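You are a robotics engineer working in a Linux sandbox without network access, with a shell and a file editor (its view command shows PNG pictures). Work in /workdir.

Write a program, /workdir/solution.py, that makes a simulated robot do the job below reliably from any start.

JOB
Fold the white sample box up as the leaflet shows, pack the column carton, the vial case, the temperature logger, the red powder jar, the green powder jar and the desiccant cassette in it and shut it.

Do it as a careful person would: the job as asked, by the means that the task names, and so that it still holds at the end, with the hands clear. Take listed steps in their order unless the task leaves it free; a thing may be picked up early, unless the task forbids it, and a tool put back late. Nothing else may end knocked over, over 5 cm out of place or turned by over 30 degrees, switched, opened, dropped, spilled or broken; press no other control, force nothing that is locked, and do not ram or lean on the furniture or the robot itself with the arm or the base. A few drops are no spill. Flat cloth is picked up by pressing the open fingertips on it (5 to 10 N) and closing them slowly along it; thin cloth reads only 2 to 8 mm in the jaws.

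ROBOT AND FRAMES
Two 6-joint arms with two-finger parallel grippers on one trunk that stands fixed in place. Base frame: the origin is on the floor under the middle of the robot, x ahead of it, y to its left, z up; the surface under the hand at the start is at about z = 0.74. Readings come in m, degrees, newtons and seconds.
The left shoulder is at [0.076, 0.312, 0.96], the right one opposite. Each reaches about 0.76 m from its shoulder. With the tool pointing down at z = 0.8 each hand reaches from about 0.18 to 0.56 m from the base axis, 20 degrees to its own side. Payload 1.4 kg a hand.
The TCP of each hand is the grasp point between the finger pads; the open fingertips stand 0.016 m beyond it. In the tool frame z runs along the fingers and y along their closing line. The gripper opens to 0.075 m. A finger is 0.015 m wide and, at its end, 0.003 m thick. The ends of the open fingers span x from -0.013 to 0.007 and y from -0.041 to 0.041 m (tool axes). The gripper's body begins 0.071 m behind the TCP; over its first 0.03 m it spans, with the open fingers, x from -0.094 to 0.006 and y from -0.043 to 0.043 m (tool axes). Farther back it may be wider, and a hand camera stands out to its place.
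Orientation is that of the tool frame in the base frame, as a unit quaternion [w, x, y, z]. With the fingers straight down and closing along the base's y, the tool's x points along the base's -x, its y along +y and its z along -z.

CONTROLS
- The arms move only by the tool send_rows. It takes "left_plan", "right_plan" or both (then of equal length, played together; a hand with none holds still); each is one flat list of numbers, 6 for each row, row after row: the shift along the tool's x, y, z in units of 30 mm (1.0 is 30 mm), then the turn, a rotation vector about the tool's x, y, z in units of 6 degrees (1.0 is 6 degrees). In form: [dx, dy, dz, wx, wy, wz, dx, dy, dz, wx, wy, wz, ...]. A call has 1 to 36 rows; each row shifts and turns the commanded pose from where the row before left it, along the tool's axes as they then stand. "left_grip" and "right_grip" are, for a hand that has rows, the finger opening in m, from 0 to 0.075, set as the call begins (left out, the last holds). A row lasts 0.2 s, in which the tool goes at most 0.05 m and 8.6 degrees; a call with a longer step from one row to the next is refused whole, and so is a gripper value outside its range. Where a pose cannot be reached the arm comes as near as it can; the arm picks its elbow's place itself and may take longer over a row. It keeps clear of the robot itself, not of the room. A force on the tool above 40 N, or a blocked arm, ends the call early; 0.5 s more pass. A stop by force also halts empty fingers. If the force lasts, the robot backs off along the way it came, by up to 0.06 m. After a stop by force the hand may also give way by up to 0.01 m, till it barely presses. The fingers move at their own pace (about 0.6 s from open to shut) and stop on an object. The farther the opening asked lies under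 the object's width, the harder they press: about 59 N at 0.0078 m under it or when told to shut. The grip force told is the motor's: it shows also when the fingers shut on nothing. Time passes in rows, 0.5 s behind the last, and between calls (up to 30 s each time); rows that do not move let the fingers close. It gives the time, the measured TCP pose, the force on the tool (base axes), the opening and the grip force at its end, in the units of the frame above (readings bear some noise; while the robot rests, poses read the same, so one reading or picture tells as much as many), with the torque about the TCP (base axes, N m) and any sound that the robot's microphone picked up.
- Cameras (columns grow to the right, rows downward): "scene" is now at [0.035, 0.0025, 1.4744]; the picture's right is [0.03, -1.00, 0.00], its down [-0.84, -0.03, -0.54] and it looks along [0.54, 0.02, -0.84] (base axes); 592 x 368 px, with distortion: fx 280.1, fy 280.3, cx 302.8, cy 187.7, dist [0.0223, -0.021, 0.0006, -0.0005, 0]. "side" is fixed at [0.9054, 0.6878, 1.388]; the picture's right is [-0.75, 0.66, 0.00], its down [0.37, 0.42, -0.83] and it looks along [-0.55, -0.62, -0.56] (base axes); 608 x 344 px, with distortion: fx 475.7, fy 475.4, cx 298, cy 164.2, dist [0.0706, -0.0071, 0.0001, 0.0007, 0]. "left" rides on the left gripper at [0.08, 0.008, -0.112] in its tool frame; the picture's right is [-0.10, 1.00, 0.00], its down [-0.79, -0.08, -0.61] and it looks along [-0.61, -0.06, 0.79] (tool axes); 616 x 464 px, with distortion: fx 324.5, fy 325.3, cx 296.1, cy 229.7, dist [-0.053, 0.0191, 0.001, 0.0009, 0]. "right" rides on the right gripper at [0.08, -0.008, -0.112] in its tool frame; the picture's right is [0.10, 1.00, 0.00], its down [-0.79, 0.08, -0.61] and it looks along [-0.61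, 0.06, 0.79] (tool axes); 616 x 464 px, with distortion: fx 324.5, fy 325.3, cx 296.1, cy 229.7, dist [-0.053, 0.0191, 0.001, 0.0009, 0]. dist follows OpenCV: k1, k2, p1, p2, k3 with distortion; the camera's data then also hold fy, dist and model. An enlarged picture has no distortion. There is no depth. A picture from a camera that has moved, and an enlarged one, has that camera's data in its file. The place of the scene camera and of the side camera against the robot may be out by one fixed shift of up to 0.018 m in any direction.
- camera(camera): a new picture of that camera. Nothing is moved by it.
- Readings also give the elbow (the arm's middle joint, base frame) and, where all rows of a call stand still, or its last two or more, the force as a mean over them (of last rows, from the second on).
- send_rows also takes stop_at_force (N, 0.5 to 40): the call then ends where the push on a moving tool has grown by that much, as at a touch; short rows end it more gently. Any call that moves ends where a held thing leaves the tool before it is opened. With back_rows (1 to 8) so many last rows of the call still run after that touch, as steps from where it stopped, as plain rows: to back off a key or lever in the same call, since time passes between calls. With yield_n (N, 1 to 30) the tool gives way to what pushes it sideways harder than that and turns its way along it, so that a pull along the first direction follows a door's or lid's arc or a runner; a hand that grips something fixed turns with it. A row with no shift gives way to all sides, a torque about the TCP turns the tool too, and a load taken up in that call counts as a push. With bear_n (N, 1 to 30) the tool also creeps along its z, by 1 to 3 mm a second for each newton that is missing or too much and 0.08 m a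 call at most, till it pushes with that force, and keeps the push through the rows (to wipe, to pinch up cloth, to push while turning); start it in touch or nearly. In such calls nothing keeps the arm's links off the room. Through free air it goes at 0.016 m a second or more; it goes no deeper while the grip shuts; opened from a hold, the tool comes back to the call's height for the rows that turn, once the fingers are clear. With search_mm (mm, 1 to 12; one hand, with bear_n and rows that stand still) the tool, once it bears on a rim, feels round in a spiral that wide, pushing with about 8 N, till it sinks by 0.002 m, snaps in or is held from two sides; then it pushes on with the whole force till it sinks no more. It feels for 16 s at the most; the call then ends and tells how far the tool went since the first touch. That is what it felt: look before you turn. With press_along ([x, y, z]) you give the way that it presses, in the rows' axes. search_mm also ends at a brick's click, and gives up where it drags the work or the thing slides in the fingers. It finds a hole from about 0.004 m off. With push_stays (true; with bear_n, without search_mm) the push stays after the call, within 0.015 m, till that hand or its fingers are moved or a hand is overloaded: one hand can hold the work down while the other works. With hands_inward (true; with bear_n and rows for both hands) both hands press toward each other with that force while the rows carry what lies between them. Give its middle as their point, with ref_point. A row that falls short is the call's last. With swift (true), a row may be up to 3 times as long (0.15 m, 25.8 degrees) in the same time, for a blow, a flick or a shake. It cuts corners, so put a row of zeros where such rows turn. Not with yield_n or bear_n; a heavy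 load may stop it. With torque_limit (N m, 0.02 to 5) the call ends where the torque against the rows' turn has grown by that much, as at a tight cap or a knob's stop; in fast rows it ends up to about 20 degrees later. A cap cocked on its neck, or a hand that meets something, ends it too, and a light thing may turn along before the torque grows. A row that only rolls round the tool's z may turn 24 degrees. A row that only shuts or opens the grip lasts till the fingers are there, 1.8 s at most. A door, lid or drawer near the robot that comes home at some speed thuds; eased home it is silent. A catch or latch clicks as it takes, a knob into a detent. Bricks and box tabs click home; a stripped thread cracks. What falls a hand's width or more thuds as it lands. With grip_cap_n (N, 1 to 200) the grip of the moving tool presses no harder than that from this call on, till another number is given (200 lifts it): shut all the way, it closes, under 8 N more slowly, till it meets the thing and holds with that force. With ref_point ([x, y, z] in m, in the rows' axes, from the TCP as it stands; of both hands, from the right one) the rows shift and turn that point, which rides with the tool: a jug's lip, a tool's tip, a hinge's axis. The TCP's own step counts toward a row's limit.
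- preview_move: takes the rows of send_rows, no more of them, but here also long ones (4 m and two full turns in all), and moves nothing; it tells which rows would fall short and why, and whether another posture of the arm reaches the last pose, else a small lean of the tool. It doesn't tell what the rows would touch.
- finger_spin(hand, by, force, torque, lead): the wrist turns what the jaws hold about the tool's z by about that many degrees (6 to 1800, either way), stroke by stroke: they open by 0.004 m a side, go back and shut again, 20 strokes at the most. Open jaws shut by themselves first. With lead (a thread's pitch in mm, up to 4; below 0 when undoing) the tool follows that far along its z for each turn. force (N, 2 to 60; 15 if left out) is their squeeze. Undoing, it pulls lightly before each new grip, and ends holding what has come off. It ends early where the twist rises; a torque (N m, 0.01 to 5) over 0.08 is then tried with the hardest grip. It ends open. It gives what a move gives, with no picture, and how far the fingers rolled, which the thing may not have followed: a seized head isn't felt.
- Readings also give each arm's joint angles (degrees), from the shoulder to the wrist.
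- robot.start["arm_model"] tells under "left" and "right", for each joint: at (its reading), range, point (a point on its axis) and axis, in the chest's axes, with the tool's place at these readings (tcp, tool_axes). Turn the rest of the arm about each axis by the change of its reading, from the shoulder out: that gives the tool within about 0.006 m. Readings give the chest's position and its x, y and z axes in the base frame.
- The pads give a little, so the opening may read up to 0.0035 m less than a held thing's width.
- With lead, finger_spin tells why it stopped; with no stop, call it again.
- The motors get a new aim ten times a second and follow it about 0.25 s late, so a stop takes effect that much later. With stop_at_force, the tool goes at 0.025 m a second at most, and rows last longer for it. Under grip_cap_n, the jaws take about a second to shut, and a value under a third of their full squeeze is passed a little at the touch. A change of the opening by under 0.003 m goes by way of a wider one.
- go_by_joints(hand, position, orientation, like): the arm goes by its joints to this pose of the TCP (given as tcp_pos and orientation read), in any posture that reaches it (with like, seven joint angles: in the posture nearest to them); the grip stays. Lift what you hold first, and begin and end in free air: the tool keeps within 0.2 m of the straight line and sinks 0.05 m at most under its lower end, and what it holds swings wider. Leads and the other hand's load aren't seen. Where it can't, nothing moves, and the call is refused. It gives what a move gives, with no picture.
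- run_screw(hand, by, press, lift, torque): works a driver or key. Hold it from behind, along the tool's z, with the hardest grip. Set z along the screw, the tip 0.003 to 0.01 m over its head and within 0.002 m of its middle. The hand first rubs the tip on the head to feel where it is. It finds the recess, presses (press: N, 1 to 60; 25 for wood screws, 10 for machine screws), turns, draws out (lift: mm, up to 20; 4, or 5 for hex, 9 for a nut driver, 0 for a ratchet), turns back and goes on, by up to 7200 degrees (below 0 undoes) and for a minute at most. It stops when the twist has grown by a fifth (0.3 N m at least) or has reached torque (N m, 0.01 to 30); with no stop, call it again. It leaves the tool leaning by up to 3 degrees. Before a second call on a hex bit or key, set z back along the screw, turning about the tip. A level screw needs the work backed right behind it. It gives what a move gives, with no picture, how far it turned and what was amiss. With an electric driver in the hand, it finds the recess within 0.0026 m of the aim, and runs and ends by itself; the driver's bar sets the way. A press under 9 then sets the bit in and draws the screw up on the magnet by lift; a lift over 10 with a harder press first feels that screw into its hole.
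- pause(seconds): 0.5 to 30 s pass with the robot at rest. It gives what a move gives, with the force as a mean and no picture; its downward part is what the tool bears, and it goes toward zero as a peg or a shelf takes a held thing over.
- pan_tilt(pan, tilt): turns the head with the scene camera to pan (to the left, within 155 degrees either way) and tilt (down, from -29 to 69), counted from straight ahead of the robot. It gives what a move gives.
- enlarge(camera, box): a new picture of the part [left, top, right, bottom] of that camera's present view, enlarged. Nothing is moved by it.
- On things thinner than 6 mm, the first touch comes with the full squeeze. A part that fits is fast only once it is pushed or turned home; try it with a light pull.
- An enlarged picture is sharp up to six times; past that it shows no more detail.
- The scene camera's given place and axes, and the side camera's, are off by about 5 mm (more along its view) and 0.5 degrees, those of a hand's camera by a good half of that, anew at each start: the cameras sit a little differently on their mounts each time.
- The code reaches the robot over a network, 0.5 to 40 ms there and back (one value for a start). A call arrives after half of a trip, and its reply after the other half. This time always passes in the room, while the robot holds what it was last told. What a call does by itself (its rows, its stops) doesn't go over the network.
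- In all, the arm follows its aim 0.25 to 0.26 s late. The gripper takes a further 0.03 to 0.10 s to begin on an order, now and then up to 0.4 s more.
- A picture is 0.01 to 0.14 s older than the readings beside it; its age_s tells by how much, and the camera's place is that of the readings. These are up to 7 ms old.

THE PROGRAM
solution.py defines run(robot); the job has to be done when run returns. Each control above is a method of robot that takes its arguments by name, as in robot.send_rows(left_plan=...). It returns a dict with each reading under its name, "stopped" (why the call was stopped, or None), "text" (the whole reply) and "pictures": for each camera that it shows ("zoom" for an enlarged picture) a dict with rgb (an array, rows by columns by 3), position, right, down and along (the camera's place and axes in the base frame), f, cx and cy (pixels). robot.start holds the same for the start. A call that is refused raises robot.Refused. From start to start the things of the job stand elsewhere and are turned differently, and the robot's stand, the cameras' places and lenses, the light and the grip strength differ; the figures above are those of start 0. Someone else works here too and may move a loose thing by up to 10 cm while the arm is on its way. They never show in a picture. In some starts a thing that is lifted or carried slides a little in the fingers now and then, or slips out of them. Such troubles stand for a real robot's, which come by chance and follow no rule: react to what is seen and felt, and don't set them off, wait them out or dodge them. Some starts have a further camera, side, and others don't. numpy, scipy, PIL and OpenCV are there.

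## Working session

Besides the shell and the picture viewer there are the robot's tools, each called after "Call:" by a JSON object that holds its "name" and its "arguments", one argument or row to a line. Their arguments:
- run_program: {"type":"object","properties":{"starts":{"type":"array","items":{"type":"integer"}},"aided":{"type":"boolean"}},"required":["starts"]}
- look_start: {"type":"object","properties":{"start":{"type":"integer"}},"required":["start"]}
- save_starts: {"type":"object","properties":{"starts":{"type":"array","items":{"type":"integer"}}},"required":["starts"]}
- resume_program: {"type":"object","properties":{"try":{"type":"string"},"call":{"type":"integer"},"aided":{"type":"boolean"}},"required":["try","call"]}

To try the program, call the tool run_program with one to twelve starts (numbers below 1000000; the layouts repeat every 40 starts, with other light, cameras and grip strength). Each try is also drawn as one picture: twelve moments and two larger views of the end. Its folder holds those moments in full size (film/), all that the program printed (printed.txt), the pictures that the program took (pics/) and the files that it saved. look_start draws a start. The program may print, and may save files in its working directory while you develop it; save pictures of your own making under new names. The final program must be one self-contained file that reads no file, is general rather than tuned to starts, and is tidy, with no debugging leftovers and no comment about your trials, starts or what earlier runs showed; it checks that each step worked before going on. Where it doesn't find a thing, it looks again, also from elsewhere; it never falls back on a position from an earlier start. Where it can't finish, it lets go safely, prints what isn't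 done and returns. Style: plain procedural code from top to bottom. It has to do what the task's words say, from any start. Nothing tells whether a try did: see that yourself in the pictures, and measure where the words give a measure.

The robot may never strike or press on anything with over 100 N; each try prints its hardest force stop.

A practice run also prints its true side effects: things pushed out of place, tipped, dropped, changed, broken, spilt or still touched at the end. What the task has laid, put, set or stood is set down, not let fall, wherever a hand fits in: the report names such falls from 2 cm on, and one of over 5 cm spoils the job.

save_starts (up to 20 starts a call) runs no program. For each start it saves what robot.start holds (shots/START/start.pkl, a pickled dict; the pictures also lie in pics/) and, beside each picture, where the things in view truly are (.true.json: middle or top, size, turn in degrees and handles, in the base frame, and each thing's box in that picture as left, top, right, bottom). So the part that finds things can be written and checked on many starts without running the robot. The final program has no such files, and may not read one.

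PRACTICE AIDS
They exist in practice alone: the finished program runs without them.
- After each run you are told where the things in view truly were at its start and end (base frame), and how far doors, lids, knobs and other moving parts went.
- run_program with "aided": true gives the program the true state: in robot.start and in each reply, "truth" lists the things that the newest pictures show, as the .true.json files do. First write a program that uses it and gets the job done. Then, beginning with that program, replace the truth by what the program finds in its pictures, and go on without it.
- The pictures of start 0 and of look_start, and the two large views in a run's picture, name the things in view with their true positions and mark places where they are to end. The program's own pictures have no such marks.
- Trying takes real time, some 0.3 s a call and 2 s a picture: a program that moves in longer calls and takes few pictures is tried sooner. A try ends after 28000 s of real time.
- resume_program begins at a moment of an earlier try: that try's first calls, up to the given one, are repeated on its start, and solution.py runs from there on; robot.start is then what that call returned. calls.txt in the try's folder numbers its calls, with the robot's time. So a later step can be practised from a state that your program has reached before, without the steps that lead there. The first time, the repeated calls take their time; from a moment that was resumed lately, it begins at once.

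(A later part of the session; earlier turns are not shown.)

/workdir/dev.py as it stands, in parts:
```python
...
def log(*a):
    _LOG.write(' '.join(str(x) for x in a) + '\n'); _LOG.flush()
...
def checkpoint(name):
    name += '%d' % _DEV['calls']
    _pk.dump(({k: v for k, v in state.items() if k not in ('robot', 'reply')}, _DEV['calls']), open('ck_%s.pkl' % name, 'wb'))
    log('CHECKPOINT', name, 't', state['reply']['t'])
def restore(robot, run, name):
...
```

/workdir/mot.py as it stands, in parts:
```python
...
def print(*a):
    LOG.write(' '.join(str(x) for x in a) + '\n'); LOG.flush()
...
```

Call:
{"name": "run_program", "arguments": {
  "starts": [17,4,2,15,12,11,7,0],
  "aided": true
}}

```text
start 17: the program ran to its end; ended at 807 s after 346 calls; force stops 0; side effects: none; picture: runs/082_start17/film.png
truly, at the start (base frame, m): white sample box middle [0.433, -0.177, 0.741], turned 175.0 degrees; column carton middle [0.537, 0.143, 0.754], turned -93.0 degrees; white sample box inside top [0.433, -0.178, 0.743], turned 175.0 degrees; vial case middle [0.471, 0.191, 0.754], turned -102.0 degrees; temperature logger middle [0.462, 0.098, 0.752], turned -16.0 degrees; red powder jar middle [0.4, 0.206, 0.754], turned -96.0 degrees; green powder jar middle [0.39, 0.107, 0.754], turned -96.0 degrees; desiccant cassette middle [0.338, 0.162, 0.753], turned -101.0 degrees; steel sample tray middle [0.437, 0.152, 0.746], turned -96.0 degrees; white sample box right front ear middle [0.317, -0.054, 0.741], turned to -0.0 degrees (shut 90.0, open 0.0); white sample box right side middle [0.307, -0.166, 0.741], turned to 0.0 degrees (shut 90.0, open 0.0); white sample box inner wall middle [0.446, -0.012, 0.741], turned to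 -0.0 degrees (shut 90.0, open 0.0); white sample box wall top middle [0.444, -0.039, 0.741], turned to -0.0 degrees (shut 90.0, open 0.0); white sample box front wall middle [0.442, -0.066, 0.741], turned to -0.0 degrees (shut 90.0, open 0.0); white sample box right back ear middle [0.299, -0.276, 0.741], turned to 0.0 degrees (shut 90.0, open 0.0); white sample box back wall middle [0.424, -0.287, 0.741], turned to -0.0 degrees (shut 90.0, open 0.0)
truly, at the end (base frame, m): white sample box middle [0.385, -0.237, 0.742], turned 178.0 degrees; column carton middle [0.537, 0.143, 0.754], turned -93.0 degrees; white sample box inside top [0.385, -0.239, 0.743], turned 178.0 degrees; vial case middle [0.471, 0.191, 0.754], turned -102.0 degrees; temperature logger middle [0.462, 0.098, 0.752], turned -16.0 degrees; red powder jar middle [0.4, 0.206, 0.754], turned -96.0 degrees; green powder jar middle [0.39, 0.107, 0.754], turned -96.0 degrees; desiccant cassette middle [0.338, 0.162, 0.753], turned -101.0 degrees; white sample box right side middle [0.281, -0.234, 0.766], turned to 83.5 degrees (shut 90.0, open 0.0); white sample box right front ear middle [0.313, -0.149, 0.769], turned to 84.6 degrees (shut 90.0, open 0.0); white sample box right back ear middle [0.305, -0.32, 0.768], turned to 84.7 degrees (shut 90.0, open 0.0); white sample box inner wall middle [0.389, -0.124, 0.804], turned to 65.9 degrees (shut 90.0, open 0.0); white sample box front wall middle [0.388, -0.134, 0.759], turned to 47.9 degrees (shut 90.0, open 0.0); white sample box wall top middle [0.389, -0.116, 0.78], turned to 1.2 degrees (shut 90.0, open 0.0); white sample box back wall middle [0.382, -0.348, 0.741], turned to -0.0 degrees (shut 90.0, open 0.0); white sample box left front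 ear middle [0.464, -0.152, 0.769], turned to 82.0 degrees (shut 90.0, open 0.0)
truly, parts that move: white sample box right front ear turns from 90 (shut) to 0 (open) degrees: -0 at the start, -16.4 to 145.3 on the way, 84.6 at the end; white sample box right side turns from 90 (shut) to 0 (open) degrees: 0 at the start, 0 to 141.9 on the way, 83.5 at the end; white sample box inner wall turns from 90 (shut) to 0 (open) degrees: -0 at the start, -0.2 to 114.2 on the way, 65.9 at the end; white sample box wall top turns from 90 (shut) to 0 (open) degrees: -0 at the start, -0.1 to 12.2 on the way, 1.2 at the end; white sample box front wall turns from 90 (shut) to 0 (open) degrees: -0 at the start, -0.2 to 85 on the way, 47.9 at the end; white sample box right back ear turns from 90 (shut) to 0 (open) degrees: 0 at the start, -16.4 to 147.1 on the way, 84.7 at the end; white sample box back wall turns from 90 (shut) to 0 (open) degrees: -0 at the start, -0.1 to 0.3 on the way, -0 at the end; white sample box right lid wing turns from 90 (shut) to 0 (open) degrees: 0 at the start, 0 to 0 on the way, 0 at the end

start 4: the program ran to its end; ended at 1012 s after 418 calls; force stops 3, the hardest at 40 N; side effects: sample box is still touched; sample box roll is still touched; sample box inner is still touched; picture: runs/082_start4/film.png
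truly, at the start (base frame, m): white sample box middle [0.511, -0.155, 0.741], turned -172.0 degrees; column carton middle [0.575, 0.173, 0.754], turned -81.0 degrees; white sample box inside top [0.511, -0.157, 0.743], turned -172.0 degrees; vial case middle [0.501, 0.207, 0.754], turned -90.0 degrees; temperature logger middle [0.511, 0.114, 0.752], turned -4.0 degrees; red powder jar middle [0.428, 0.208, 0.754], turned -84.0 degrees; green powder jar middle [0.439, 0.108, 0.754], turned -84.0 degrees; desiccant cassette middle [0.376, 0.152, 0.753], turned -89.0 degrees; steel sample tray middle [0.475, 0.162, 0.746], turned -84.0 degrees; white sample box right front ear middle [0.37, -0.062, 0.741], turned to -0.0 degrees (shut 90.0, open 0.0); white sample box right side middle [0.386, -0.173, 0.741], turned to 0.0 degrees (shut 90.0, open 0.0); white sample box inner wall middle [0.487, 0.008, 0.741], turned to -0.0 degrees (shut 90.0, open 0.0); white sample box wall top middle [0.491, -0.018, 0.741], turned to -0.0 degrees (shut 90.0, open 0.0); white sample box front wall middle [0.495, -0.046, 0.741], turned to -0.0 degrees (shut 90.0, open 0.0); white sample box right back ear middle [0.402, -0.282, 0.741], turned to 0.0 degrees (shut 90.0, open 0.0); white sample box left front ear middle [0.619, -0.026, 0.741], turned to -0.0 degrees (shut 90.0, open 0.0)
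truly, at the end (base frame, m): white sample box middle [0.383, -0.2, 0.741], turned 163.0 degrees; column carton middle [0.575, 0.173, 0.754], turned -81.0 degrees; white sample box inside top [0.383, -0.202, 0.743], turned 163.0 degrees; vial case middle [0.501, 0.207, 0.754], turned -90.0 degrees; temperature logger middle [0.511, 0.114, 0.752], turned -4.0 degrees; red powder jar middle [0.428, 0.208, 0.754], turned -84.0 degrees; green powder jar middle [0.439, 0.108, 0.754], turned -84.0 degrees; desiccant cassette middle [0.376, 0.152, 0.753], turned -89.0 degrees; white sample box front wall middle [0.414, -0.098, 0.755], turned to 33.4 degrees (shut 90.0, open 0.0); white sample box wall top middle [0.421, -0.076, 0.77], turned to 1.4 degrees (shut 90.0, open 0.0); white sample box inner wall middle [0.42, -0.077, 0.795], turned to 64.1 degrees (shut 90.0, open 0.0); white sample box left front ear middle [0.479, -0.14, 0.768], turned to 85.6 degrees (shut 90.0, open 0.0); white sample box right front ear middle [0.334, -0.095, 0.771], turned to 82.9 degrees (shut 90.0, open 0.0); white sample box left side middle [0.483, -0.23, 0.766], turned to 84.8 degrees (shut 90.0, open 0.0); white sample box right side middle [0.282, -0.17, 0.765], turned to 78.9 degrees (shut 90.0, open 0.0); white sample box left back ear middle [0.432, -0.305, 0.768], turned to 84.4 degrees (shut 90.0, open 0.0)
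truly, parts that move: white sample box right front ear turns from 90 (shut) to 0 (open) degrees: -0 at the start, -6.2 to 145.3 on the way, 82.9 at the end; white sample box right side turns from 90 (shut) to 0 (open) degrees: 0 at the start, 0 to 137.6 on the way, 78.9 at the end; white sample box inner wall turns from 90 (shut) to 0 (open) degrees: -0 at the start, -0.2 to 112.9 on the way, 64.1 at the end; white sample box wall top turns from 90 (shut) to 0 (open) degrees: -0 at the start, -0.3 to 12.5 on the way, 1.4 at the end; white sample box front wall turns from 90 (shut) to 0 (open) degrees: -0 at the start, -0.2 to 62.5 on the way, 33.4 at the end; white sample box right back ear turns from 90 (shut) to 0 (open) degrees: 0 at the start, -6.2 to 148.5 on the way, 84.8 at the end; white sample box left front ear turns from 90 (shut) to 0 (open) degrees: -0 at the start, -25.6 to 147.2 on the way, 85.6 at the end; white sample box right lid wing turns from 90 (shut) to 0 (open) degrees: 0 at the start, 0 to 0.2 on the way, 0.1 at the end

start 2: the program ran to its end; ended at 995 s after 446 calls; force stops 3, the hardest at 40 N; side effects: sample box lid is still touched; picture: runs/082_start2/film.png
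truly, at the start (base frame, m): white sample box middle [0.322, -0.243, 0.741], turned 164.0 degrees; column carton middle [0.437, 0.1, 0.754], turned -89.0 degrees; white sample box inside top [0.322, -0.244, 0.743], turned 164.0 degrees; vial case middle [0.369, 0.144, 0.754], turned -98.0 degrees; temperature logger middle [0.366, 0.05, 0.752], turned -12.0 degrees; red powder jar middle [0.297, 0.155, 0.754], turned -92.0 degrees; green powder jar middle [0.294, 0.055, 0.754], turned -92.0 degrees; desiccant cassette middle [0.238, 0.107, 0.753], turned -97.0 degrees; white sample box wall top middle [0.36, -0.11, 0.741], turned to -0.0 degrees (shut 90.0, open 0.0); white sample box front wall middle [0.352, -0.136, 0.741], turned to -0.0 degrees (shut 90.0, open 0.0); white sample box inner wall middle [0.367, -0.084, 0.741], turned to -0.0 degrees (shut 90.0, open 0.0); white sample box right front ear middle [0.232, -0.1, 0.741], turned to -0.0 degrees (shut 90.0, open 0.0); white sample box right side middle [0.201, -0.208, 0.741], turned to 0.0 degrees (shut 90.0, open 0.0); white sample box left front ear middle [0.474, -0.169, 0.741], turned to -0.0 degrees (shut 90.0, open 0.0); steel sample tray middle [0.338, 0.103, 0.746], turned -92.0 degrees; white sample box left side middle [0.443, -0.277, 0.741], turned to 0.0 degrees (shut 90.0, open 0.0)
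truly, at the end (base frame, m): white sample box middle [0.396, -0.2, 0.742], turned 180.0 degrees; column carton middle [0.437, 0.1, 0.754], turned -89.0 degrees; white sample box inside top [0.396, -0.202, 0.743], turned 180.0 degrees; vial case middle [0.369, 0.144, 0.754], turned -98.0 degrees; temperature logger middle [0.366, 0.05, 0.752], turned -12.0 degrees; red powder jar middle [0.297, 0.155, 0.754], turned -92.0 degrees; green powder jar middle [0.294, 0.055, 0.754], turned -92.0 degrees; desiccant cassette middle [0.238, 0.107, 0.753], turned -97.0 degrees; white sample box right lid wing middle [0.294, -0.419, 0.76], turned to 79.7 degrees (shut 90.0, open 0.0); white sample box lid middle [0.395, -0.417, 0.741], turned to 0.1 degrees (shut 90.0, open 0.0); white sample box right back ear middle [0.321, -0.285, 0.766], turned to 85.5 degrees (shut 90.0, open 0.0); white sample box back wall middle [0.396, -0.311, 0.741], turned to -0.1 degrees (shut 90.0, open 0.0); white sample box lid flap middle [0.394, -0.518, 0.742], turned to 0.3 degrees (shut 90.0, open 0.0); white sample box left back ear middle [0.471, -0.286, 0.766], turned to 85.4 degrees (shut 90.0, open 0.0); white sample box left lid wing middle [0.51, -0.421, 0.742], turned to 0.5 degrees (shut 90.0, open 0.0); white sample box right side middle [0.295, -0.2, 0.766], turned to 89.3 degrees (shut 90.0, open 0.0)
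truly, parts that move: white sample box wall top turns from 90 (shut) to 0 (open) degrees: -0 at the start, -0.1 to 90.8 on the way, 89.3 at the end; white sample box front wall turns from 90 (shut) to 0 (open) degrees: -0 at the start, -0.2 to 90.6 on the way, 89.4 at the end; white sample box inner wall turns from 90 (shut) to 0 (open) degrees: -0 at the start, -0.1 to 123.1 on the way, 89.8 at the end; white sample box right front ear turns from 90 (shut) to 0 (open) degrees: -0 at the start, -18.1 to 145.4 on the way, 89.6 at the end; white sample box right side turns from 90 (shut) to 0 (open) degrees: 0 at the start, 0 to 143.7 on the way, 89.3 at the end; white sample box left front ear turns from 90 (shut) to 0 (open) degrees: -0 at the start, -13.6 to 147.1 on the way, 89.6 at the end; white sample box left side turns from 90 (shut) to 0 (open) degrees: 0 at the start, 0 to 141.1 on the way, 89.4 at the end; white sample box lid flap turns from 90 (shut) to 0 (open) degrees: 0 at the start, 0 to 0.3 on the way, 0.3 at the end

start 15: the program ran to its end; ended at 1025 s after 448 calls; force stops 5, the hardest at 40 N; side effects: none; picture: runs/082_start15/film.png
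truly, at the start (base frame, m): white sample box middle [0.47, -0.282, 0.741], turned -163.0 degrees; column carton middle [0.583, 0.062, 0.754], turned -87.0 degrees; white sample box inside top [0.471, -0.283, 0.743], turned -163.0 degrees; vial case middle [0.513, 0.104, 0.754], turned -96.0 degrees; temperature logger middle [0.513, 0.01, 0.752], turned -10.0 degrees; red powder jar middle [0.441, 0.112, 0.754], turned -90.0 degrees; green powder jar middle [0.441, 0.012, 0.754], turned -90.0 degrees; desiccant cassette middle [0.383, 0.061, 0.753], turned -95.0 degrees; white sample box right front ear middle [0.317, -0.212, 0.741], turned to -0.0 degrees (shut 90.0, open 0.0); white sample box inner wall middle [0.421, -0.124, 0.741], turned to -0.0 degrees (shut 90.0, open 0.0); white sample box wall top middle [0.429, -0.15, 0.741], turned to -0.0 degrees (shut 90.0, open 0.0); white sample box front wall middle [0.437, -0.176, 0.741], turned to -0.0 degrees (shut 90.0, open 0.0); folded teal scrub top middle [0.519, 0.536, 0.769], turned -89.0 degrees; folded teal scrub top middle [0.536, 0.541, 0.749], turned -91.0 degrees; white sample box right side middle [0.35, -0.319, 0.741], turned to 0.0 degrees (shut 90.0, open 0.0); white sample box left front ear middle [0.557, -0.137, 0.741], turned to -0.0 degrees (shut 90.0, open 0.0)
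truly, at the end (base frame, m): white sample box middle [0.39, -0.191, 0.742], turned 180.0 degrees; column carton middle [0.583, 0.061, 0.754], turned -87.0 degrees; white sample box inside top [0.39, -0.193, 0.743], turned 180.0 degrees; vial case middle [0.513, 0.103, 0.754], turned -96.0 degrees; temperature logger middle [0.513, 0.009, 0.752], turned -10.0 degrees; red powder jar middle [0.441, 0.111, 0.754], turned -90.0 degrees; green powder jar middle [0.441, 0.011, 0.754], turned -90.0 degrees; desiccant cassette middle [0.383, 0.061, 0.753], turned -95.0 degrees; white sample box right side middle [0.284, -0.191, 0.765], turned to 80.4 degrees (shut 90.0, open 0.0); white sample box right front ear middle [0.313, -0.106, 0.77], turned to 85.3 degrees (shut 90.0, open 0.0); white sample box right back ear middle [0.311, -0.277, 0.77], turned to 84.8 degrees (shut 90.0, open 0.0); white sample box inner wall middle [0.39, -0.076, 0.803], turned to 64.5 degrees (shut 90.0, open 0.0); white sample box front wall middle [0.39, -0.088, 0.759], turned to 46.3 degrees (shut 90.0, open 0.0); white sample box wall top middle [0.39, -0.069, 0.779], turned to 2.6 degrees (shut 90.0, open 0.0); white sample box back wall middle [0.39, -0.302, 0.742], turned to -0.0 degrees (shut 90.0, open 0.0); white sample box left front ear middle [0.466, -0.106, 0.769], turned to 85.9 degrees (shut 90.0, open 0.0)
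truly, parts that move: white sample box right front ear turns from 90 (shut) to 0 (open) degrees: -0 at the start, -6 to 146.4 on the way, 85.3 at the end; white sample box inner wall turns from 90 (shut) to 0 (open) degrees: -0 at the start, -0.3 to 113.9 on the way, 64.5 at the end; white sample box wall top turns from 90 (shut) to 0 (open) degrees: -0 at the start, -0.1 to 13.5 on the way, 2.6 at the end; white sample box front wall turns from 90 (shut) to 0 (open) degrees: -0 at the start, -0.2 to 82.1 on the way, 46.3 at the end; white sample box right side turns from 90 (shut) to 0 (open) degrees: 0 at the start, 0 to 137.2 on the way, 80.4 at the end; white sample box left front ear turns from 90 (shut) to 0 (open) degrees: -0 at the start, -10.2 to 147.5 on the way, 85.9 at the end; white sample box right back ear turns from 90 (shut) to 0 (open) degrees: 0 at the start, -6 to 147.8 on the way, 84.8 at the end; white sample box right lid wing turns from 90 (shut) to 0 (open) degrees: 0 at the start, 0 to 0.5 on the way, 0.3 at the end

start 12: the program ran to its end; ended at 981 s after 504 calls; force stops 4, the hardest at 40 N; side effects: none; picture: runs/082_start12/film.png
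truly, at the start (base frame, m): white sample box middle [0.387, -0.058, 0.741], turned 147.0 degrees; column carton middle [0.48, 0.268, 0.754], turned -84.0 degrees; white sample box inside top [0.386, -0.06, 0.743], turned 147.0 degrees; vial case middle [0.408, 0.306, 0.754], turned -93.0 degrees; temperature logger middle [0.413, 0.212, 0.752], turned -7.0 degrees; red powder jar middle [0.336, 0.31, 0.754], turned -87.0 degrees; green powder jar middle [0.341, 0.21, 0.754], turned -87.0 degrees; desiccant cassette middle [0.281, 0.257, 0.753], turned -92.0 degrees; white sample box right side middle [0.282, 0.01, 0.741], turned to 0.0 degrees (shut 90.0, open 0.0); white sample box right back ear middle [0.222, -0.082, 0.741], turned to 0.0 degrees (shut 90.0, open 0.0); steel sample tray middle [0.381, 0.262, 0.746], turned -87.0 degrees; white sample box back wall middle [0.326, -0.151, 0.741], turned to -0.0 degrees (shut 90.0, open 0.0); white sample box right front ear middle [0.343, 0.105, 0.741], turned to -0.0 degrees (shut 90.0, open 0.0); white sample box right lid wing middle [0.17, -0.179, 0.741], turned to 0.0 degrees (shut 90.0, open 0.0); white sample box front wall middle [0.447, 0.035, 0.741], turned to -0.0 degrees (shut 90.0, open 0.0); white sample box lid middle [0.269, -0.239, 0.741], turned to -0.0 degrees (shut 90.0, open 0.0)
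truly, at the end (base frame, m): white sample box middle [0.478, 0.033, 0.741], turned 173.0 degrees; column carton middle [0.48, 0.268, 0.754], turned -84.0 degrees; white sample box inside top [0.478, 0.032, 0.743], turned 173.0 degrees; vial case middle [0.408, 0.306, 0.754], turned -93.0 degrees; temperature logger middle [0.413, 0.212, 0.752], turned -7.0 degrees; red powder jar middle [0.336, 0.31, 0.754], turned -87.0 degrees; green powder jar middle [0.341, 0.21, 0.754], turned -87.0 degrees; desiccant cassette middle [0.281, 0.257, 0.753], turned -92.0 degrees; white sample box inner wall middle [0.489, 0.128, 0.795], turned to 75.6 degrees (shut 90.0, open 0.0); white sample box wall top middle [0.492, 0.149, 0.783], turned to 31.4 degrees (shut 90.0, open 0.0); white sample box right front ear middle [0.413, 0.127, 0.769], turned to 85.2 degrees (shut 90.0, open 0.0); white sample box front wall middle [0.49, 0.134, 0.761], turned to 52.1 degrees (shut 90.0, open 0.0); steel sample tray middle [0.381, 0.262, 0.746], turned -87.0 degrees; white sample box right side middle [0.374, 0.046, 0.765], turned to 82.1 degrees (shut 90.0, open 0.0); white sample box left front ear middle [0.564, 0.111, 0.77], turned to 83.2 degrees (shut 90.0, open 0.0); white sample box left side middle [0.583, 0.021, 0.765], turned to 81.1 degrees (shut 90.0, open 0.0)
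truly, parts that move: white sample box right side turns from 90 (shut) to 0 (open) degrees: 0 at the start, 0 to 138.9 on the way, 82.1 at the end; white sample box right back ear turns from 90 (shut) to 0 (open) degrees: 0 at the start, -8.9 to 145.7 on the way, 83.2 at the end; white sample box back wall turns from 90 (shut) to 0 (open) degrees: -0 at the start, -0.4 to 0.3 on the way, -0.1 at the end; white sample box right front ear turns from 90 (shut) to 0 (open) degrees: -0 at the start, -8.9 to 146.2 on the way, 85.2 at the end; white sample box right lid wing turns from 90 (shut) to 0 (open) degrees: 0 at the start, 0 to 0.3 on the way, 0.2 at the end; white sample box front wall turns from 90 (shut) to 0 (open) degrees: -0 at the start, -0.3 to 90.6 on the way, 52.1 at the end; white sample box lid turns from 90 (shut) to 0 (open) degrees: -0 at the start, -0.2 to 0.2 on the way, 0.1 at the end; white sample box lid flap turns from 90 (shut) to 0 (open) degrees: 0 at the start, 0 to 0 on the way, 0 at the end

start 11: the program ran to its end; ended at 727 s after 307 calls; force stops 2, the hardest at 48 N; side effects: none; picture: runs/082_start11/film.png
truly, at the start (base frame, m): white sample box middle [0.356, -0.125, 0.741], turned -169.0 degrees; column carton middle [0.427, 0.193, 0.754], turned -94.0 degrees; white sample box inside top [0.357, -0.127, 0.743], turned -169.0 degrees; vial case middle [0.363, 0.244, 0.754], turned -103.0 degrees; temperature logger middle [0.351, 0.151, 0.752], turned -17.0 degrees; red powder jar middle [0.292, 0.261, 0.754], turned -97.0 degrees; green powder jar middle [0.28, 0.162, 0.754], turned -97.0 degrees; desiccant cassette middle [0.228, 0.218, 0.753], turned -102.0 degrees; steel sample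 tray middle [0.328, 0.206, 0.746], turned -97.0 degrees; white sample box front wall middle [0.335, -0.017, 0.741], turned to -0.0 degrees (shut 90.0, open 0.0); white sample box wall top middle [0.33, 0.01, 0.741], turned to -0.0 degrees (shut 90.0, open 0.0); white sample box right front ear middle [0.212, -0.039, 0.741], turned to -0.0 degrees (shut 90.0, open 0.0); white sample box inner wall middle [0.325, 0.037, 0.741], turned to -0.0 degrees (shut 90.0, open 0.0); white sample box right side middle [0.233, -0.149, 0.741], turned to 0.0 degrees (shut 90.0, open 0.0); white sample box left front ear middle [0.458, 0.009, 0.741], turned to -0.0 degrees (shut 90.0, open 0.0); white sample box left side middle [0.48, -0.102, 0.741], turned to 0.0 degrees (shut 90.0, open 0.0)
truly, at the end (base frame, m): white sample box middle [0.392, -0.169, 0.741], turned -167.0 degrees; column carton middle [0.427, 0.193, 0.754], turned -94.0 degrees; white sample box inside top [0.392, -0.17, 0.743], turned -167.0 degrees; vial case middle [0.363, 0.244, 0.754], turned -103.0 degrees; temperature logger middle [0.351, 0.151, 0.752], turned -17.0 degrees; red powder jar middle [0.292, 0.261, 0.754], turned -97.0 degrees; green powder jar middle [0.28, 0.162, 0.754], turned -97.0 degrees; desiccant cassette middle [0.228, 0.218, 0.753], turned -102.0 degrees; white sample box right lid wing middle [0.327, -0.408, 0.742], turned to 0.2 degrees (shut 90.0, open 0.0); folded teal scrub top middle [0.369, 0.686, 0.769], turned -89.0 degrees; folded teal scrub top middle [0.386, 0.691, 0.749], turned -91.0 degrees; white sample box right back ear middle [0.336, -0.267, 0.767], turned to 87.7 degrees (shut 90.0, open 0.0); white sample box lid flap middle [0.461, -0.478, 0.742], turned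 to 0.0 degrees (shut 90.0, open 0.0); white sample box lid middle [0.439, -0.38, 0.741], turned to -0.0 degrees (shut 90.0, open 0.0); white sample box right side middle [0.291, -0.191, 0.766], turned to 86.0 degrees (shut 90.0, open 0.0)
truly, parts that move: white sample box front wall turns from 90 (shut) to 0 (open) degrees: -0 at the start, -1 to 0.8 on the way, 0 at the end; white sample box wall top turns from 90 (shut) to 0 (open) degrees: -0 at the start, -0.1 to 0.5 on the way, 0.5 at the end; white sample box right front ear turns from 90 (shut) to 0 (open) degrees: -0 at the start, -77.6 to 133.2 on the way, 76 at the end; white sample box inner wall turns from 90 (shut) to 0 (open) degrees: -0 at the start, -0.1 to 0.2 on the way, 0.2 at the end; white sample box right side turns from 90 (shut) to 0 (open) degrees: 0 at the start, 0 to 162.1 on the way, 86 at the end; white sample box left front ear turns from 90 (shut) to 0 (open) degrees: -0 at the start, -21.5 to 147.1 on the way, 85.2 at the end; white sample box left side turns from 90 (shut) to 0 (open) degrees: 0 at the start, 0 to 143.8 on the way, 75.8 at the end; white sample box right lid wing turns from 90 (shut) to 0 (open) degrees: 0 at the start, 0 to 0.2 on the way, 0.2 at the end

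start 7: the program ran to its end; ended at 1043 s after 462 calls; force stops 3, the hardest at 40 N; side effects: sample box inner is still touched; sample box left front ear is still touched; picture: runs/082_start7/film.png
truly, at the start (base frame, m): white sample box middle [0.436, -0.177, 0.741], turned -169.0 degrees; column carton middle [0.554, 0.166, 0.754], turned -84.0 degrees; white sample box inside top [0.436, -0.179, 0.743], turned -169.0 degrees; vial case middle [0.482, 0.204, 0.754], turned -93.0 degrees; temperature logger middle [0.487, 0.11, 0.752], turned -7.0 degrees; red powder jar middle [0.409, 0.208, 0.754], turned -87.0 degrees; green powder jar middle [0.415, 0.109, 0.754], turned -87.0 degrees; desiccant cassette middle [0.354, 0.155, 0.753], turned -92.0 degrees; white sample box right front ear middle [0.291, -0.09, 0.741], turned to -0.0 degrees (shut 90.0, open 0.0); white sample box right side middle [0.312, -0.201, 0.741], turned to 0.0 degrees (shut 90.0, open 0.0); white sample box front wall middle [0.415, -0.068, 0.741], turned to -0.0 degrees (shut 90.0, open 0.0); steel sample tray middle [0.454, 0.161, 0.746], turned -87.0 degrees; white sample box wall top middle [0.41, -0.041, 0.741], turned to -0.0 degrees (shut 90.0, open 0.0); white sample box inner wall middle [0.405, -0.015, 0.741], turned to -0.0 degrees (shut 90.0, open 0.0); white sample box right back ear middle [0.333, -0.309, 0.741], turned to 0.0 degrees (shut 90.0, open 0.0); white sample box back wall middle [0.456, -0.286, 0.741], turned to -0.0 degrees (shut 90.0, open 0.0)
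truly, at the end (base frame, m): white sample box middle [0.368, -0.242, 0.742], turned 170.0 degrees; column carton middle [0.554, 0.166, 0.754], turned -84.0 degrees; white sample box inside top [0.368, -0.244, 0.743], turned 170.0 degrees; vial case middle [0.482, 0.204, 0.754], turned -93.0 degrees; temperature logger middle [0.487, 0.11, 0.752], turned -7.0 degrees; red powder jar middle [0.409, 0.208, 0.754], turned -87.0 degrees; green powder jar middle [0.415, 0.109, 0.754], turned -87.0 degrees; desiccant cassette middle [0.354, 0.155, 0.753], turned -92.0 degrees; white sample box inner wall middle [0.394, -0.1, 0.776], turned to 64.5 degrees (shut 90.0, open 0.0); white sample box wall top middle [0.392, -0.107, 0.752], turned to 1.8 degrees (shut 90.0, open 0.0); white sample box front wall middle [0.388, -0.134, 0.747], turned to 12.1 degrees (shut 90.0, open 0.0); white sample box left front ear middle [0.468, -0.16, 0.771], turned to 56.8 degrees (shut 90.0, open 0.0); white sample box right front ear middle [0.308, -0.138, 0.77], turned to 73.8 degrees (shut 90.0, open 0.0); white sample box left side middle [0.474, -0.261, 0.765], turned to 75.5 degrees (shut 90.0, open 0.0); white sample box right side middle [0.264, -0.223, 0.765], turned to 80.2 degrees (shut 90.0, open 0.0); white sample box left back ear middle [0.433, -0.341, 0.771], turned to 84.6 degrees (shut 90.0, open 0.0)
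truly, parts that move: white sample box right front ear turns from 90 (shut) to 0 (open) degrees: -0 at the start, -4.2 to 146.2 on the way, 73.8 at the end; white sample box right side turns from 90 (shut) to 0 (open) degrees: 0 at the start, 0 to 136.4 on the way, 80.2 at the end; white sample box front wall turns from 90 (shut) to 0 (open) degrees: -0 at the start, -0.3 to 84.3 on the way, 12.1 at the end; white sample box wall top turns from 90 (shut) to 0 (open) degrees: -0 at the start, -0.1 to 13.2 on the way, 1.8 at the end; white sample box inner wall turns from 90 (shut) to 0 (open) degrees: -0 at the start, -0.2 to 112.7 on the way, 64.5 at the end; white sample box right back ear turns from 90 (shut) to 0 (open) degrees: 0 at the start, -4.2 to 147 on the way, 84.1 at the end; white sample box back wall turns from 90 (shut) to 0 (open) degrees: -0 at the start, -0.5 to 0.4 on the way, -0 at the end; white sample box right lid wing turns from 90 (shut) to 0 (open) degrees: 0 at the start, 0 to 0.1 on the way, 0.1 at the end

start 0: the program ran to its end; ended at 832 s after 332 calls; force stops 1, the hardest at 40 N; side effects: none; picture: runs/082_start0/film.png
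truly, at the start (base frame, m): white sample box middle [0.489, -0.189, 0.741], turned 173.0 degrees; column carton middle [0.602, 0.15, 0.754], turned -91.0 degrees; white sample box inside top [0.489, -0.191, 0.743], turned 173.0 degrees; vial case middle [0.535, 0.197, 0.754], turned -100.0 degrees; temperature logger middle [0.528, 0.103, 0.752], turned -14.0 degrees; red powder jar middle [0.463, 0.209, 0.754], turned -94.0 degrees; green powder jar middle [0.457, 0.11, 0.754], turned -94.0 degrees; desiccant cassette middle [0.402, 0.163, 0.753], turned -99.0 degrees; white sample box right side middle [0.365, -0.173, 0.741], turned to 0.0 degrees (shut 90.0, open 0.0); white sample box right front ear middle [0.379, -0.061, 0.741], turned to -0.0 degrees (shut 90.0, open 0.0); white sample box right back ear middle [0.351, -0.282, 0.741], turned to 0.0 degrees (shut 90.0, open 0.0); white sample box front wall middle [0.504, -0.079, 0.741], turned to -0.0 degrees (shut 90.0, open 0.0); white sample box wall top middle [0.507, -0.052, 0.741], turned to -0.0 degrees (shut 90.0, open 0.0); white sample box inner wall middle [0.511, -0.025, 0.741], turned to -0.0 degrees (shut 90.0, open 0.0); white sample box back wall middle [0.475, -0.299, 0.741], turned to -0.0 degrees (shut 90.0, open 0.0); white sample box right lid wing middle [0.346, -0.392, 0.741], turned to 0.0 degrees (shut 90.0, open 0.0)
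truly, at the end (base frame, m): white sample box middle [0.415, -0.251, 0.742], turned -174.0 degrees; column carton middle [0.602, 0.15, 0.754], turned -91.0 degrees; white sample box inside top [0.416, -0.253, 0.743], turned -174.0 degrees; vial case middle [0.535, 0.197, 0.754], turned -100.0 degrees; temperature logger middle [0.528, 0.103, 0.752], turned -14.0 degrees; red powder jar middle [0.463, 0.209, 0.754], turned -94.0 degrees; green powder jar middle [0.457, 0.11, 0.754], turned -94.0 degrees; desiccant cassette middle [0.402, 0.163, 0.753], turned -99.0 degrees; white sample box right lid wing middle [0.325, -0.482, 0.742], turned to 0.0 degrees (shut 90.0, open 0.0); white sample box right back ear middle [0.347, -0.345, 0.769], turned to 85.8 degrees (shut 90.0, open 0.0); white sample box right side middle [0.311, -0.263, 0.765], turned to 81.4 degrees (shut 90.0, open 0.0); white sample box lid middle [0.439, -0.466, 0.741], turned to 0.0 degrees (shut 90.0, open 0.0); white sample box lid flap middle [0.45, -0.567, 0.742], turned to 0.0 degrees (shut 90.0, open 0.0); white sample box back wall middle [0.428, -0.361, 0.742], turned to -0.0 degrees (shut 90.0, open 0.0)
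truly, parts that move: white sample box right side turns from 90 (shut) to 0 (open) degrees: 0 at the start, 0 to 141.6 on the way, 81.4 at the end; white sample box right front ear turns from 90 (shut) to 0 (open) degrees: -0 at the start, -15.5 to 146.4 on the way, 85.1 at the end; white sample box right back ear turns from 90 (shut) to 0 (open) degrees: 0 at the start, -15.5 to 147.6 on the way, 85.8 at the end; white sample box front wall turns from 90 (shut) to 0 (open) degrees: -0 at the start, -0 to 0.7 on the way, 0.2 at the end; white sample box wall top turns from 90 (shut) to 0 (open) degrees: -0 at the start, -0.1 to -0 on the way, -0 at the end; white sample box inner wall turns from 90 (shut) to 0 (open) degrees: -0 at the start, -0.1 to -0 on the way, -0 at the end; white sample box back wall turns from 90 (shut) to 0 (open) degrees: -0 at the start, -0 to 0.4 on the way, -0 at the end; white sample box right lid wing turns from 90 (shut) to 0 (open) degrees: 0 at the start, 0 to 0.1 on the way, 0 at the end
```

```bash
cd /workdir; for d in runs/082_*; do echo $d $(grep -E "CHECKPOINT s|real|TROUBLE|TIMEOUT|Error" $d/log.txt | sed 's/CHECKPOINT//' | cut -c1-70 | tr '\n' ' '); done
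```

```text
runs/082_start0 s1_34 t 54.7 real 137 cpu 14 s2_234 t 519.9 real 1014 cpu 44 TROUBLE the ears would not stay in nS=81 fS~146 nFE~85 fFE~-28 nBE=86
runs/082_start11 s1_34 t 54.9 real 130 cpu 13 s2_200 t 427.9 real 816 cpu 34 TROUBLE the ears would not stay in nS=86 fS~144 nFE~-78 fFE~-22 nBE=88
runs/082_start12 s1_40 t 59.9 real 137 cpu 12 s2_211 t 394.4 real 738 cpu 30 s3_275 t 550.7 real 1060 cpu 42 TROUBLE the box was lost from view nS=82 fS~88 nFE=85 fFE=83 nBE=83 fB
runs/082_start15 s1_34 t 55.2 real 142 cpu 15 s2_243 t 530.9 real 1030 cpu 43 s3_293 t 664.7 real 1321 cpu 51 TIMEOUT in the front wall
runs/082_start17 s1_34 t 55.3 real 127 cpu 13 s2_196 t 446.4 real 840 cpu 33 s3_236 t 562.6 real 1090 cpu 40
runs/082_start2 s1_34 t 55.0 real 142 cpu 14 s2_198 t 437.9 real 870 cpu 35 s3_248 t 574.0 real 1163 cpu 42 s4_395 t 895.4 real 1836 cpu 67 TIMEOUT in the lid's wings and flap
runs/082_start4 s1_32 t 51.2 real 132 cpu 14 s2_214 t 463.6 real 916 cpu 44 s3_283 t 716.8 real 1456 cpu 144 TIMEOUT in the front wall
runs/082_start7 s1_34 t 54.5 real 126 cpu 14 s2_235 t 493.6 real 923 cpu 40 s3_275 t 607.5 real 1166 cpu 46 TIMEOUT in the front wall
```

```bash
cd /workdir; tail -8 runs/082_start17/log.txt | cut -c1-160; cat > brief.py <<'E'
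import sys,re,glob
run,stage=sys.argv[1],sys.argv[2]
for d in sorted(glob.glob('runs/%s_*'%run)):
    if len(sys.argv)>3 and d.split('start')[1] not in sys.argv[3:]: continue
    t=open(d+'/log.txt').read(); parts=re.split(r'CHECKPOINT s\d_.*\n.*\n',t); k=int(stage)-1
    if k>=len(parts): continue
    out=[]
    for l in parts[k].split('\n'):
        m=re.match(r'  look #\d+ t\d+ (.*?) ?\((.*?)\) \[(.*?)\] (\S+)(.*)',l)
        if l.startswith('--'): out.append('|'+l.split()[4])
        elif m: out.append((m[1]+('(%s)'%m[2].split('=')[-1] if m[2] else '') if m[1] else '@'+','.join(x.rstrip('.') for x in m[3].split()))+(' ERR' if m[5].strip() else ''))
        elif 'STOP' in l: out.append('STOP'+('f' if 'force' in l else 'b'))
        elif l.startswith('     ') and out and re.search(r'[A-Z]=(-?\d+)',l):
            a=re.search(r'[A-Z]=(-?\d+)',l)[1]
            if out[-1].startswith('^'): out[-1]='^%d'%max(int(a),int(out[-1][1:]))
            else: out.append('^'+a)
    print(d[9:],' '.join(out))
E
python3 brief.py 082 2
```

```text
             ~^^^^^^
    return self._answer()
           ~~~~~~~~~~~~^^
Refused: row 1 steps farther than a row can; nothing moved

start0 @464,-236,-8 |-1 ^23 nS=16 @430,-230,-8 |1 ^60 nS=30(29) |1 ^123 nS=70(69) |1 ^138 nS=66(81) |1 ^138 nS=80(81) |1 ^142 nS=65(84) |1 ^140 nS=65(84) |1 ^139 STOPb ^103 nS=82 |1 ^0 STOPf ^4 fS=4 |1 ^41 fS=14 |1 ^50 fS=22 |-1 ^64 fS=38 |-1 ^122 fS=72 |-1 ^142 fS=82 |-1 ^146 fS=125
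start11 @366,-138,10 |-1 ^39 nS=14 |-1 ^57 nS=28 |-1 ^122 nS=74 |-1 ^141 nS=74 |-1 ^144 nS=74 |-1 ^150 nS=74 |-1 ^158 nS=74 |-1 ^162 nS=96 |-1 ^25 fS=20 |-1 ^47 STOPf ^33 fS=32 |-1 ^118 fS=68 |-1 ^138 fS=80 |-1 ^144 fS=118
start12 |1 ^24 STOPb STOPb nS=16 |1 ^76 STOPb ^107 STOPb nS=56 |1 ^110 STOPb STOPb nS=60 |1 ^135 STOPb STOPb nS=78 |1 ^138 STOPb STOPb nS=78 |1 ^139 STOPb STOPb nS=80 |-1 ^28 STOPb STOPb fS=20 |-1 ^82 STOPb ^102 STOPb STOPb fS=53 |-1 ^110 STOPb STOPb fS=66 |-1 ^126 STOPb STOPb fS=77 |-1 ^137 STOPb STOPb fS=84
start15 |1 ^22 nS=17(16) ERR |1 ^49 nS=24(23) ERR |1 ^71 STOPf ^102 nS=52(52) ERR @459,-262,15 ERR |1 ^118 nS=62(62) ERR |1 ^134 nS=70(72) ERR |1 ^135 nS=78(79) ERR |1 ^137 nS=78(80) ERR @442,-258,8 ERR |1 ^136 STOPf ^103 nS=79(80) ERR @440,-256,0 ERR |1 ^0 STOPf ^6 fS=7 ERR |1 ^41 fS=16 ERR |1 ^44 STOPf ^29 fS=33 ERR |1 ^121 fS=71 ERR |1 ^138 fS=80 ERR |1 ^139 fS=82 ERR |1 ^110 STOPf ^103 fS=82 ERR
start17 |1 ^37 nS=14 |1 ^57 nS=28 |1 ^127 nS=73 |1 ^139 nS=80 |1 ^141 nS=82 |1 ^142 nS=82 |1 ^6 fS=6 |1 ^22 fS=11 |-1 ^49 fS=18 |-1 ^100 fS=60 |-1 ^106 fS=64 |-1 ^136 fS=79 |-1 ^143 fS=84
start2 @359,-230,-17 |1 ^39 nS=14 |1 STOPf ^14 nS=14 |1 ^63 nS=32 |1 ^131 nS=76 |1 ^141 nS=81 |1 ^143 nS=70 |1 ^144 nS=84 |-1 ^25 fS=19 |-1 ^63 STOPf ^32 fS=38 |-1 ^120 fS=70 |-1 ^137 fS=80 |-1 ^141 fS=83 |-1 ^140 fS=84
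start4 @460,-255,10 @456,-295,9 |1 ^22 STOPf ^15 nS=16(15) @414,-289,8 |1 ^57 nS=26(25) |1 ^69 STOPf ^56 nS=32(32) |1 ^112 nS=62(63) @412,-231,-0 |-1 ^133 nS=76(78) |-1 ^137 nS=79(80) |-1 ^138 nS=80(81) |1 ^27 fS=19 |1 ^58 fS=32 |1 ^120 fS=70 |1 ^134 fS=78 |-1 ^145 fS=86
start7 |-1 ^23 nS=17 |-1 ^49 nS=24 |-1 ^68 STOPb ^104 nS=53 @436,-189,11 |-1 ^118 nS=60 |-1 ^122 nS=68 |-1 ^133 nS=76 @426,-200,0 |-1 ^136 nS=78 |-1 ^136 nS=79 |1 ^7 fS=7 |1 ^40 fS=16 |1 ^44 STOPf ^27 fS=28 |1 ^121 fS=72 |1 ^136 fS=80 |1 ^138 fS=82 |-1 ^139 STOPf ^103 fS=82
```

```bash
cd /workdir; for s in 2 15 17 ; do echo == $s; sed -n '/CHECKPOINT s3/,/CHECKPOINT s4/p' runs/082_start$s/log.txt | grep -v "^     \|^--\|real " | sed 's/ ERR.*//; s/\[ */[/g; s/\. */ /g' | cut -c1-125 | sed -n '6,52p'; done
```

```text
== 2
  look #297 t671 I=66 () [372 -239 -8 ] 0 36 
  look #309 t694 F=14 () [371 -255 -8 ] 0 36 
  look #322 t722 F=26 () [370 -264 -8 ] 0 37 
  make room -25 [380 -200 -8 ] 13
  look #332 t744  () [385 -202 -8 ] 0 32 
#339 F80 d18 7 o50 1 r31 4 g1 F=66 T=2 I=64 nS=82 fS=84 nFE=85 fFE=86 [-1 -8 -1 ]
  look #344 t771 F=36 T=5 I=61 () [382 -213 -9 ] 0 30 
#351 F80 d25 6 o52 8 r30 6 g0 F=80 T=1 I=61 nS=82 fS=82 nFE=88 fFE=88 [2 -1 1 ]
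  look #356 t802 F=44 T=28 I=33 () [384 -215 -9 ] 0 29 
CHECKPOINT front356 t 802 5
#362 F58 d26 7 o60 8 r12 7 g0 F=58 T=2 I=65 nS=82 fS=81 nFE=85 fFE=86 [1 -1 -0 ]
#363 F73 d26 5 o54 9 r24 3 g0 F=75 T=1 I=62 nS=82 fS=81 nFE=87 fFE=86 [1 -1 -0 ]
#364 F85 d27 0 o50 8 r34 6 g0 F=88 T=1 I=62 nS=82 fS=81 nFE=89 fFE=89 [1 -1 -0 ]
#367 goal 57,61 at 62,58 roll27 F [0 -2 -5 ] o46 g1 F=88 T=4 I=85 nS=82 fS=81 nFE=89 fFE=89 [1 -1 -0 ]
#368 goal 57,53 at 63,47 roll27 F [-0 -2 -8 ] o46 g1 F=88 T=7 I=105 nS=82 fS=82 nFE=89 fFE=89 [1 -1 -0 ]
#369 goal 60,43 at 65,40 roll27 F [-0 1 -10 ] o46 g2 F=90 T=10 I=115 nS=83 fS=83 nFE=90 fFE=90 [1 -1 -0 ]
#370 goal 65,36 at 66,39 roll28 F [-0 3 -10 ] o47 g4 F=90 T=11 I=116 nS=84 fS=84 nFE=90 fFE=90 [1 -1 -0 ]
#371 goal 72,30 at 66,39 roll24 F [0 5 -11 ] o47 g4 F=90 T=11 I=118 nS=84 fS=84 nFE=90 fFE=90 [1 -1 -0 ]
#373 goal 0,1 at 72,35 roll14 F [0 0 -13 ] o18 g51 F=90 T=24 I=122 nS=86 fS=85 nFE=90 fFE=90 [1 0 -0 ]
#375 goal 78,34 at 80,32 roll3 F [-2 -0 -3 ] o8 g51 F=91 T=57 I=122 nS=88 fS=88 nFE=90 fFE=90 [14 -4 -0 ]
#376 goal 74,32 at 77,28 roll1 F [-1 0 -2 ] o22 g2 F=88 T=43 I=108 nS=88 fS=88 nFE=89 fFE=89 [8 8 -0 ]
#377 goal 74,14 at 83,2 roll0 F [-1 0 -7 ] o22 g1 F=90 T=46 I=117 nS=88 fS=87 nFE=90 fFE=90 [7 15 -0 ]
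#378 goal 79,14 at 89,2 roll-1 F [-1 -1 -5 ] o9 g42 F=91 T=58 I=122 nS=88 fS=88 nFE=90 fFE=90 [8 9 -0 ]
#385 goal 0,29 at 89,3 roll-1 F [-0 -0 -1 ] o9 g8 F=90 T=67 I=112 nS=88 fS=88 nFE=90 fFE=90 [8 8 1 ]
#386 goal 15,0 at 86,3 roll-1 F [-0 -0 -0 ] o15 g0 F=90 T=70 I=108 nS=88 fS=88 nFE=90 fFE=90 [8 8 1 ]
#387 goal 26,0 at 82,5 roll-1 F [-0 -1 -2 ] o26 g0 F=90 T=70 I=108 nS=88 fS=88 nFE=90 fFE=90 [8 8 1 ]
#388 goal 0,0 at 89,3 roll-1 F [-0 -0 -0 ] o9 g34 F=90 T=71 I=109 nS=88 fS=88 nFE=90 fFE=90 [8 8 1 ]
  #389 TEXT ['heard: click, click']
  look #395 t895 F=90 T=85 I=94 () [393 -206 -9 ] 0 25 
CHECKPOINT s4_395 t 895 4
== 15
  look #354 t786 F=24 () [424 -292 6 ] 0 39
  make room -82 [392 -172 0 ] 6
  look #362 t810  () [393 -174 -0 ] 0 38
#369 F80 d3 7 o37 7 r31 1 g16 F=65 T=6 I=68 nS=79 fS=82 nFE=84 fFE=84 [-4 -12 0 ]
  look #374 t838 F=36 T=3 I=62 () [393 -183 -1 ] 0 38
  make room 2 [380 -172 0 ] 0
#381 F80 d24 3 o51 8 r30 4 g0 F=79 T=2 I=55 nS=78 fS=81 nFE=87 fFE=87 [-3 -10 1 ]
  look #386 t872 F=44 T=4 I=56 () [395 -189 -1 ] 0 36
  make room -4 [392 -172 0 ] 8
  look #396 t900  () [395 -176 -0 ] 0 36
  make room 6 [392 -172 0 ] 8
CHECKPOINT front396 t 900 4
#402 F58 d18 3 o61 1 r14 3 g0 F=48 T=2 I=60 nS=78 fS=81 nFE=85 fFE=86 [-5 -8 0 ]
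#403 F73 d15 9 o46 6 r24 5 g0 F=67 T=3 I=60 nS=78 fS=81 nFE=85 fFE=86 [-4 -13 0 ]
#404 F85 d15 8 o42 9 r34 6 g2 F=80 T=3 I=56 nS=78 fS=81 nFE=87 fFE=87 [-4 -14 0 ]
#407 goal 57,61 at 58,67 roll29 F [-0 -2 -6 ] o46 g0 F=81 T=6 I=88 nS=78 fS=81 nFE=87 fFE=88 [-4 -14 0 ]
#408 goal 57,53 at 57,64 roll29 F [-0 -1 -10 ] o46 g1 F=82 T=7 I=93 nS=79 fS=81 nFE=88 fFE=88 [-4 -14 0 ]
#409 goal 60,43 at 57,62 roll30 F [-1 1 -13 ] o46 g2 F=82 T=7 I=97 nS=81 fS=81 nFE=88 fFE=88 [-4 -14 0 ]
  peek #409 hem
  #415 TEXT ['left hand out of reach, approached as far as the arm can: row 17 (row 17: joint 4 at its end (1 is at the shoul
  look #416 t944 F=46 T=28 I=38 () [396 -182 -0 ] 0 39
  make room 2 [392 -172 0 ] 8
  look #426 t972  () [394 -174 -0 ] 0 36
CHECKPOINT front426 t 972 1
#433 F58 d16 6 o59 6 r14 4 g0 F=46 T=3 I=64 nS=78 fS=81 nFE=85 fFE=86 [-6 -9 0 ]
#434 F73 d12 6 o45 9 r25 4 g0 F=63 T=3 I=64 nS=78 fS=81 nFE=85 fFE=86 [-4 -14 0 ]
#435 F85 d12 3 o40 7 r33 7 g0 F=74 T=3 I=64 nS=78 fS=81 nFE=85 fFE=86 [-4 -17 0 ]
#437 goal 57,61 at 56,67 roll29 F [-0 -1 -4 ] o46 g1 F=74 T=6 I=92 nS=78 fS=81 nFE=86 fFE=86 [-4 -17 0 ]
#438 goal 57,53 at 54,66 roll30 F [-1 0 -9 ] o46 g2 F=76 T=6 I=93 nS=79 fS=81 nFE=88 fFE=87 [-4 -17 0 ]
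#439 goal 60,43 at 57,62 roll31 F [-1 3 -11 ] o47 g3 F=75 T=8 I=100 nS=82 fS=82 nFE=87 fFE=87 [-4 -17 0 ]
  peek #439 hem
  #445 TEXT ['left hand out of reach, approached as far as the arm can: row 17 (row 17: joint 4 at its end (1 is at the shoul
  look #446 t1012 F=44 T=28 I=42 () [395 -183 -1 ] 0 40
  make room 1 [392 -172 0 ] 8
TIMEOUT in the front wall
== 17
  look #296 t694 F=15 () [384 -210 1 ] 0 37 
  look #309 t722 F=26 () [385 -218 0 ] 0 39 
#316 F80 d15 2 o45 1 r29 9 g0 F=73 T=2 I=61 nS=83 fS=83 nFE=86 fFE=86 [0 -5 -0 ]
  look #321 t750 F=40 T=2 I=62 () [386 -225 0 ] 0 37 
CHECKPOINT front321 t 749 5
#327 F58 d22 5 o58 3 r12 0 g0 F=55 T=1 I=64 nS=83 fS=81 nFE=84 fFE=84 [-0 -0 -0 ]
#328 F73 d21 5 o51 6 r23 9 g0 F=70 T=1 I=64 nS=82 fS=81 nFE=86 fFE=85 [-0 -2 -0 ]
#329 F85 d20 8 o46 6 r34 0 g0 F=84 T=1 I=64 nS=82 fS=81 nFE=88 fFE=88 [-0 -2 -0 ]
#331 goal 57,61 at 60,60 roll27 F [0 -2 -4 ] o46 g0 F=84 T=5 I=90 nS=82 fS=81 nFE=88 fFE=88 [-0 -2 -0 ]
#332 goal 57,53 at 60,53 roll28 F [-0 -0 -7 ] o46 g1 F=84 T=6 I=102 nS=82 fS=82 nFE=88 fFE=88 [-0 -2 -0 ]
#333 goal 60,43 at 61,48 roll28 F [-0 2 -9 ] o46 g3 F=85 T=7 I=106 nS=83 fS=83 nFE=89 fFE=89 [-0 -2 -0 ]
#334 goal 65,36 at 62,48 roll30 F [0 3 -11 ] o47 g3 F=85 T=7 I=107 nS=83 fS=83 nFE=89 fFE=89 [-0 -2 -0 ]
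  #335 STOP row 7 (left hand): the arm was blocked (hand on something o of 7
#335 goal 72,30 at 54,55 roll27 F [0 0 0 ] o46 g0 F=74 T=6 I=104 nS=84 fS=84 nFE=87 fFE=87 [1 -7 1 ]
  peek #335 hem
  look #343 t796 F=44 T=30 I=40 () [386 -237 -2 ] 0 37 
  make room -1 [392 -200 -8 ] 12
  REFUSED send_rows row 1 steps farther than a row can; nothing moved
^^^^^^^^^^^^^^^^^^^^^^
  File "solution py", line 335, in arrive
    if not send({hand: [forward(hand, goal + lead)] * 2}):
  File "solution py", line 244, in send
    reply = state['reply'] = state['robot'] send_rows(**args, **options)
  File "solution py", line 1932, in g
    try: r = f(**kw)
    return self _answer()
Refused: row 1 steps farther than a row can; nothing moved
```

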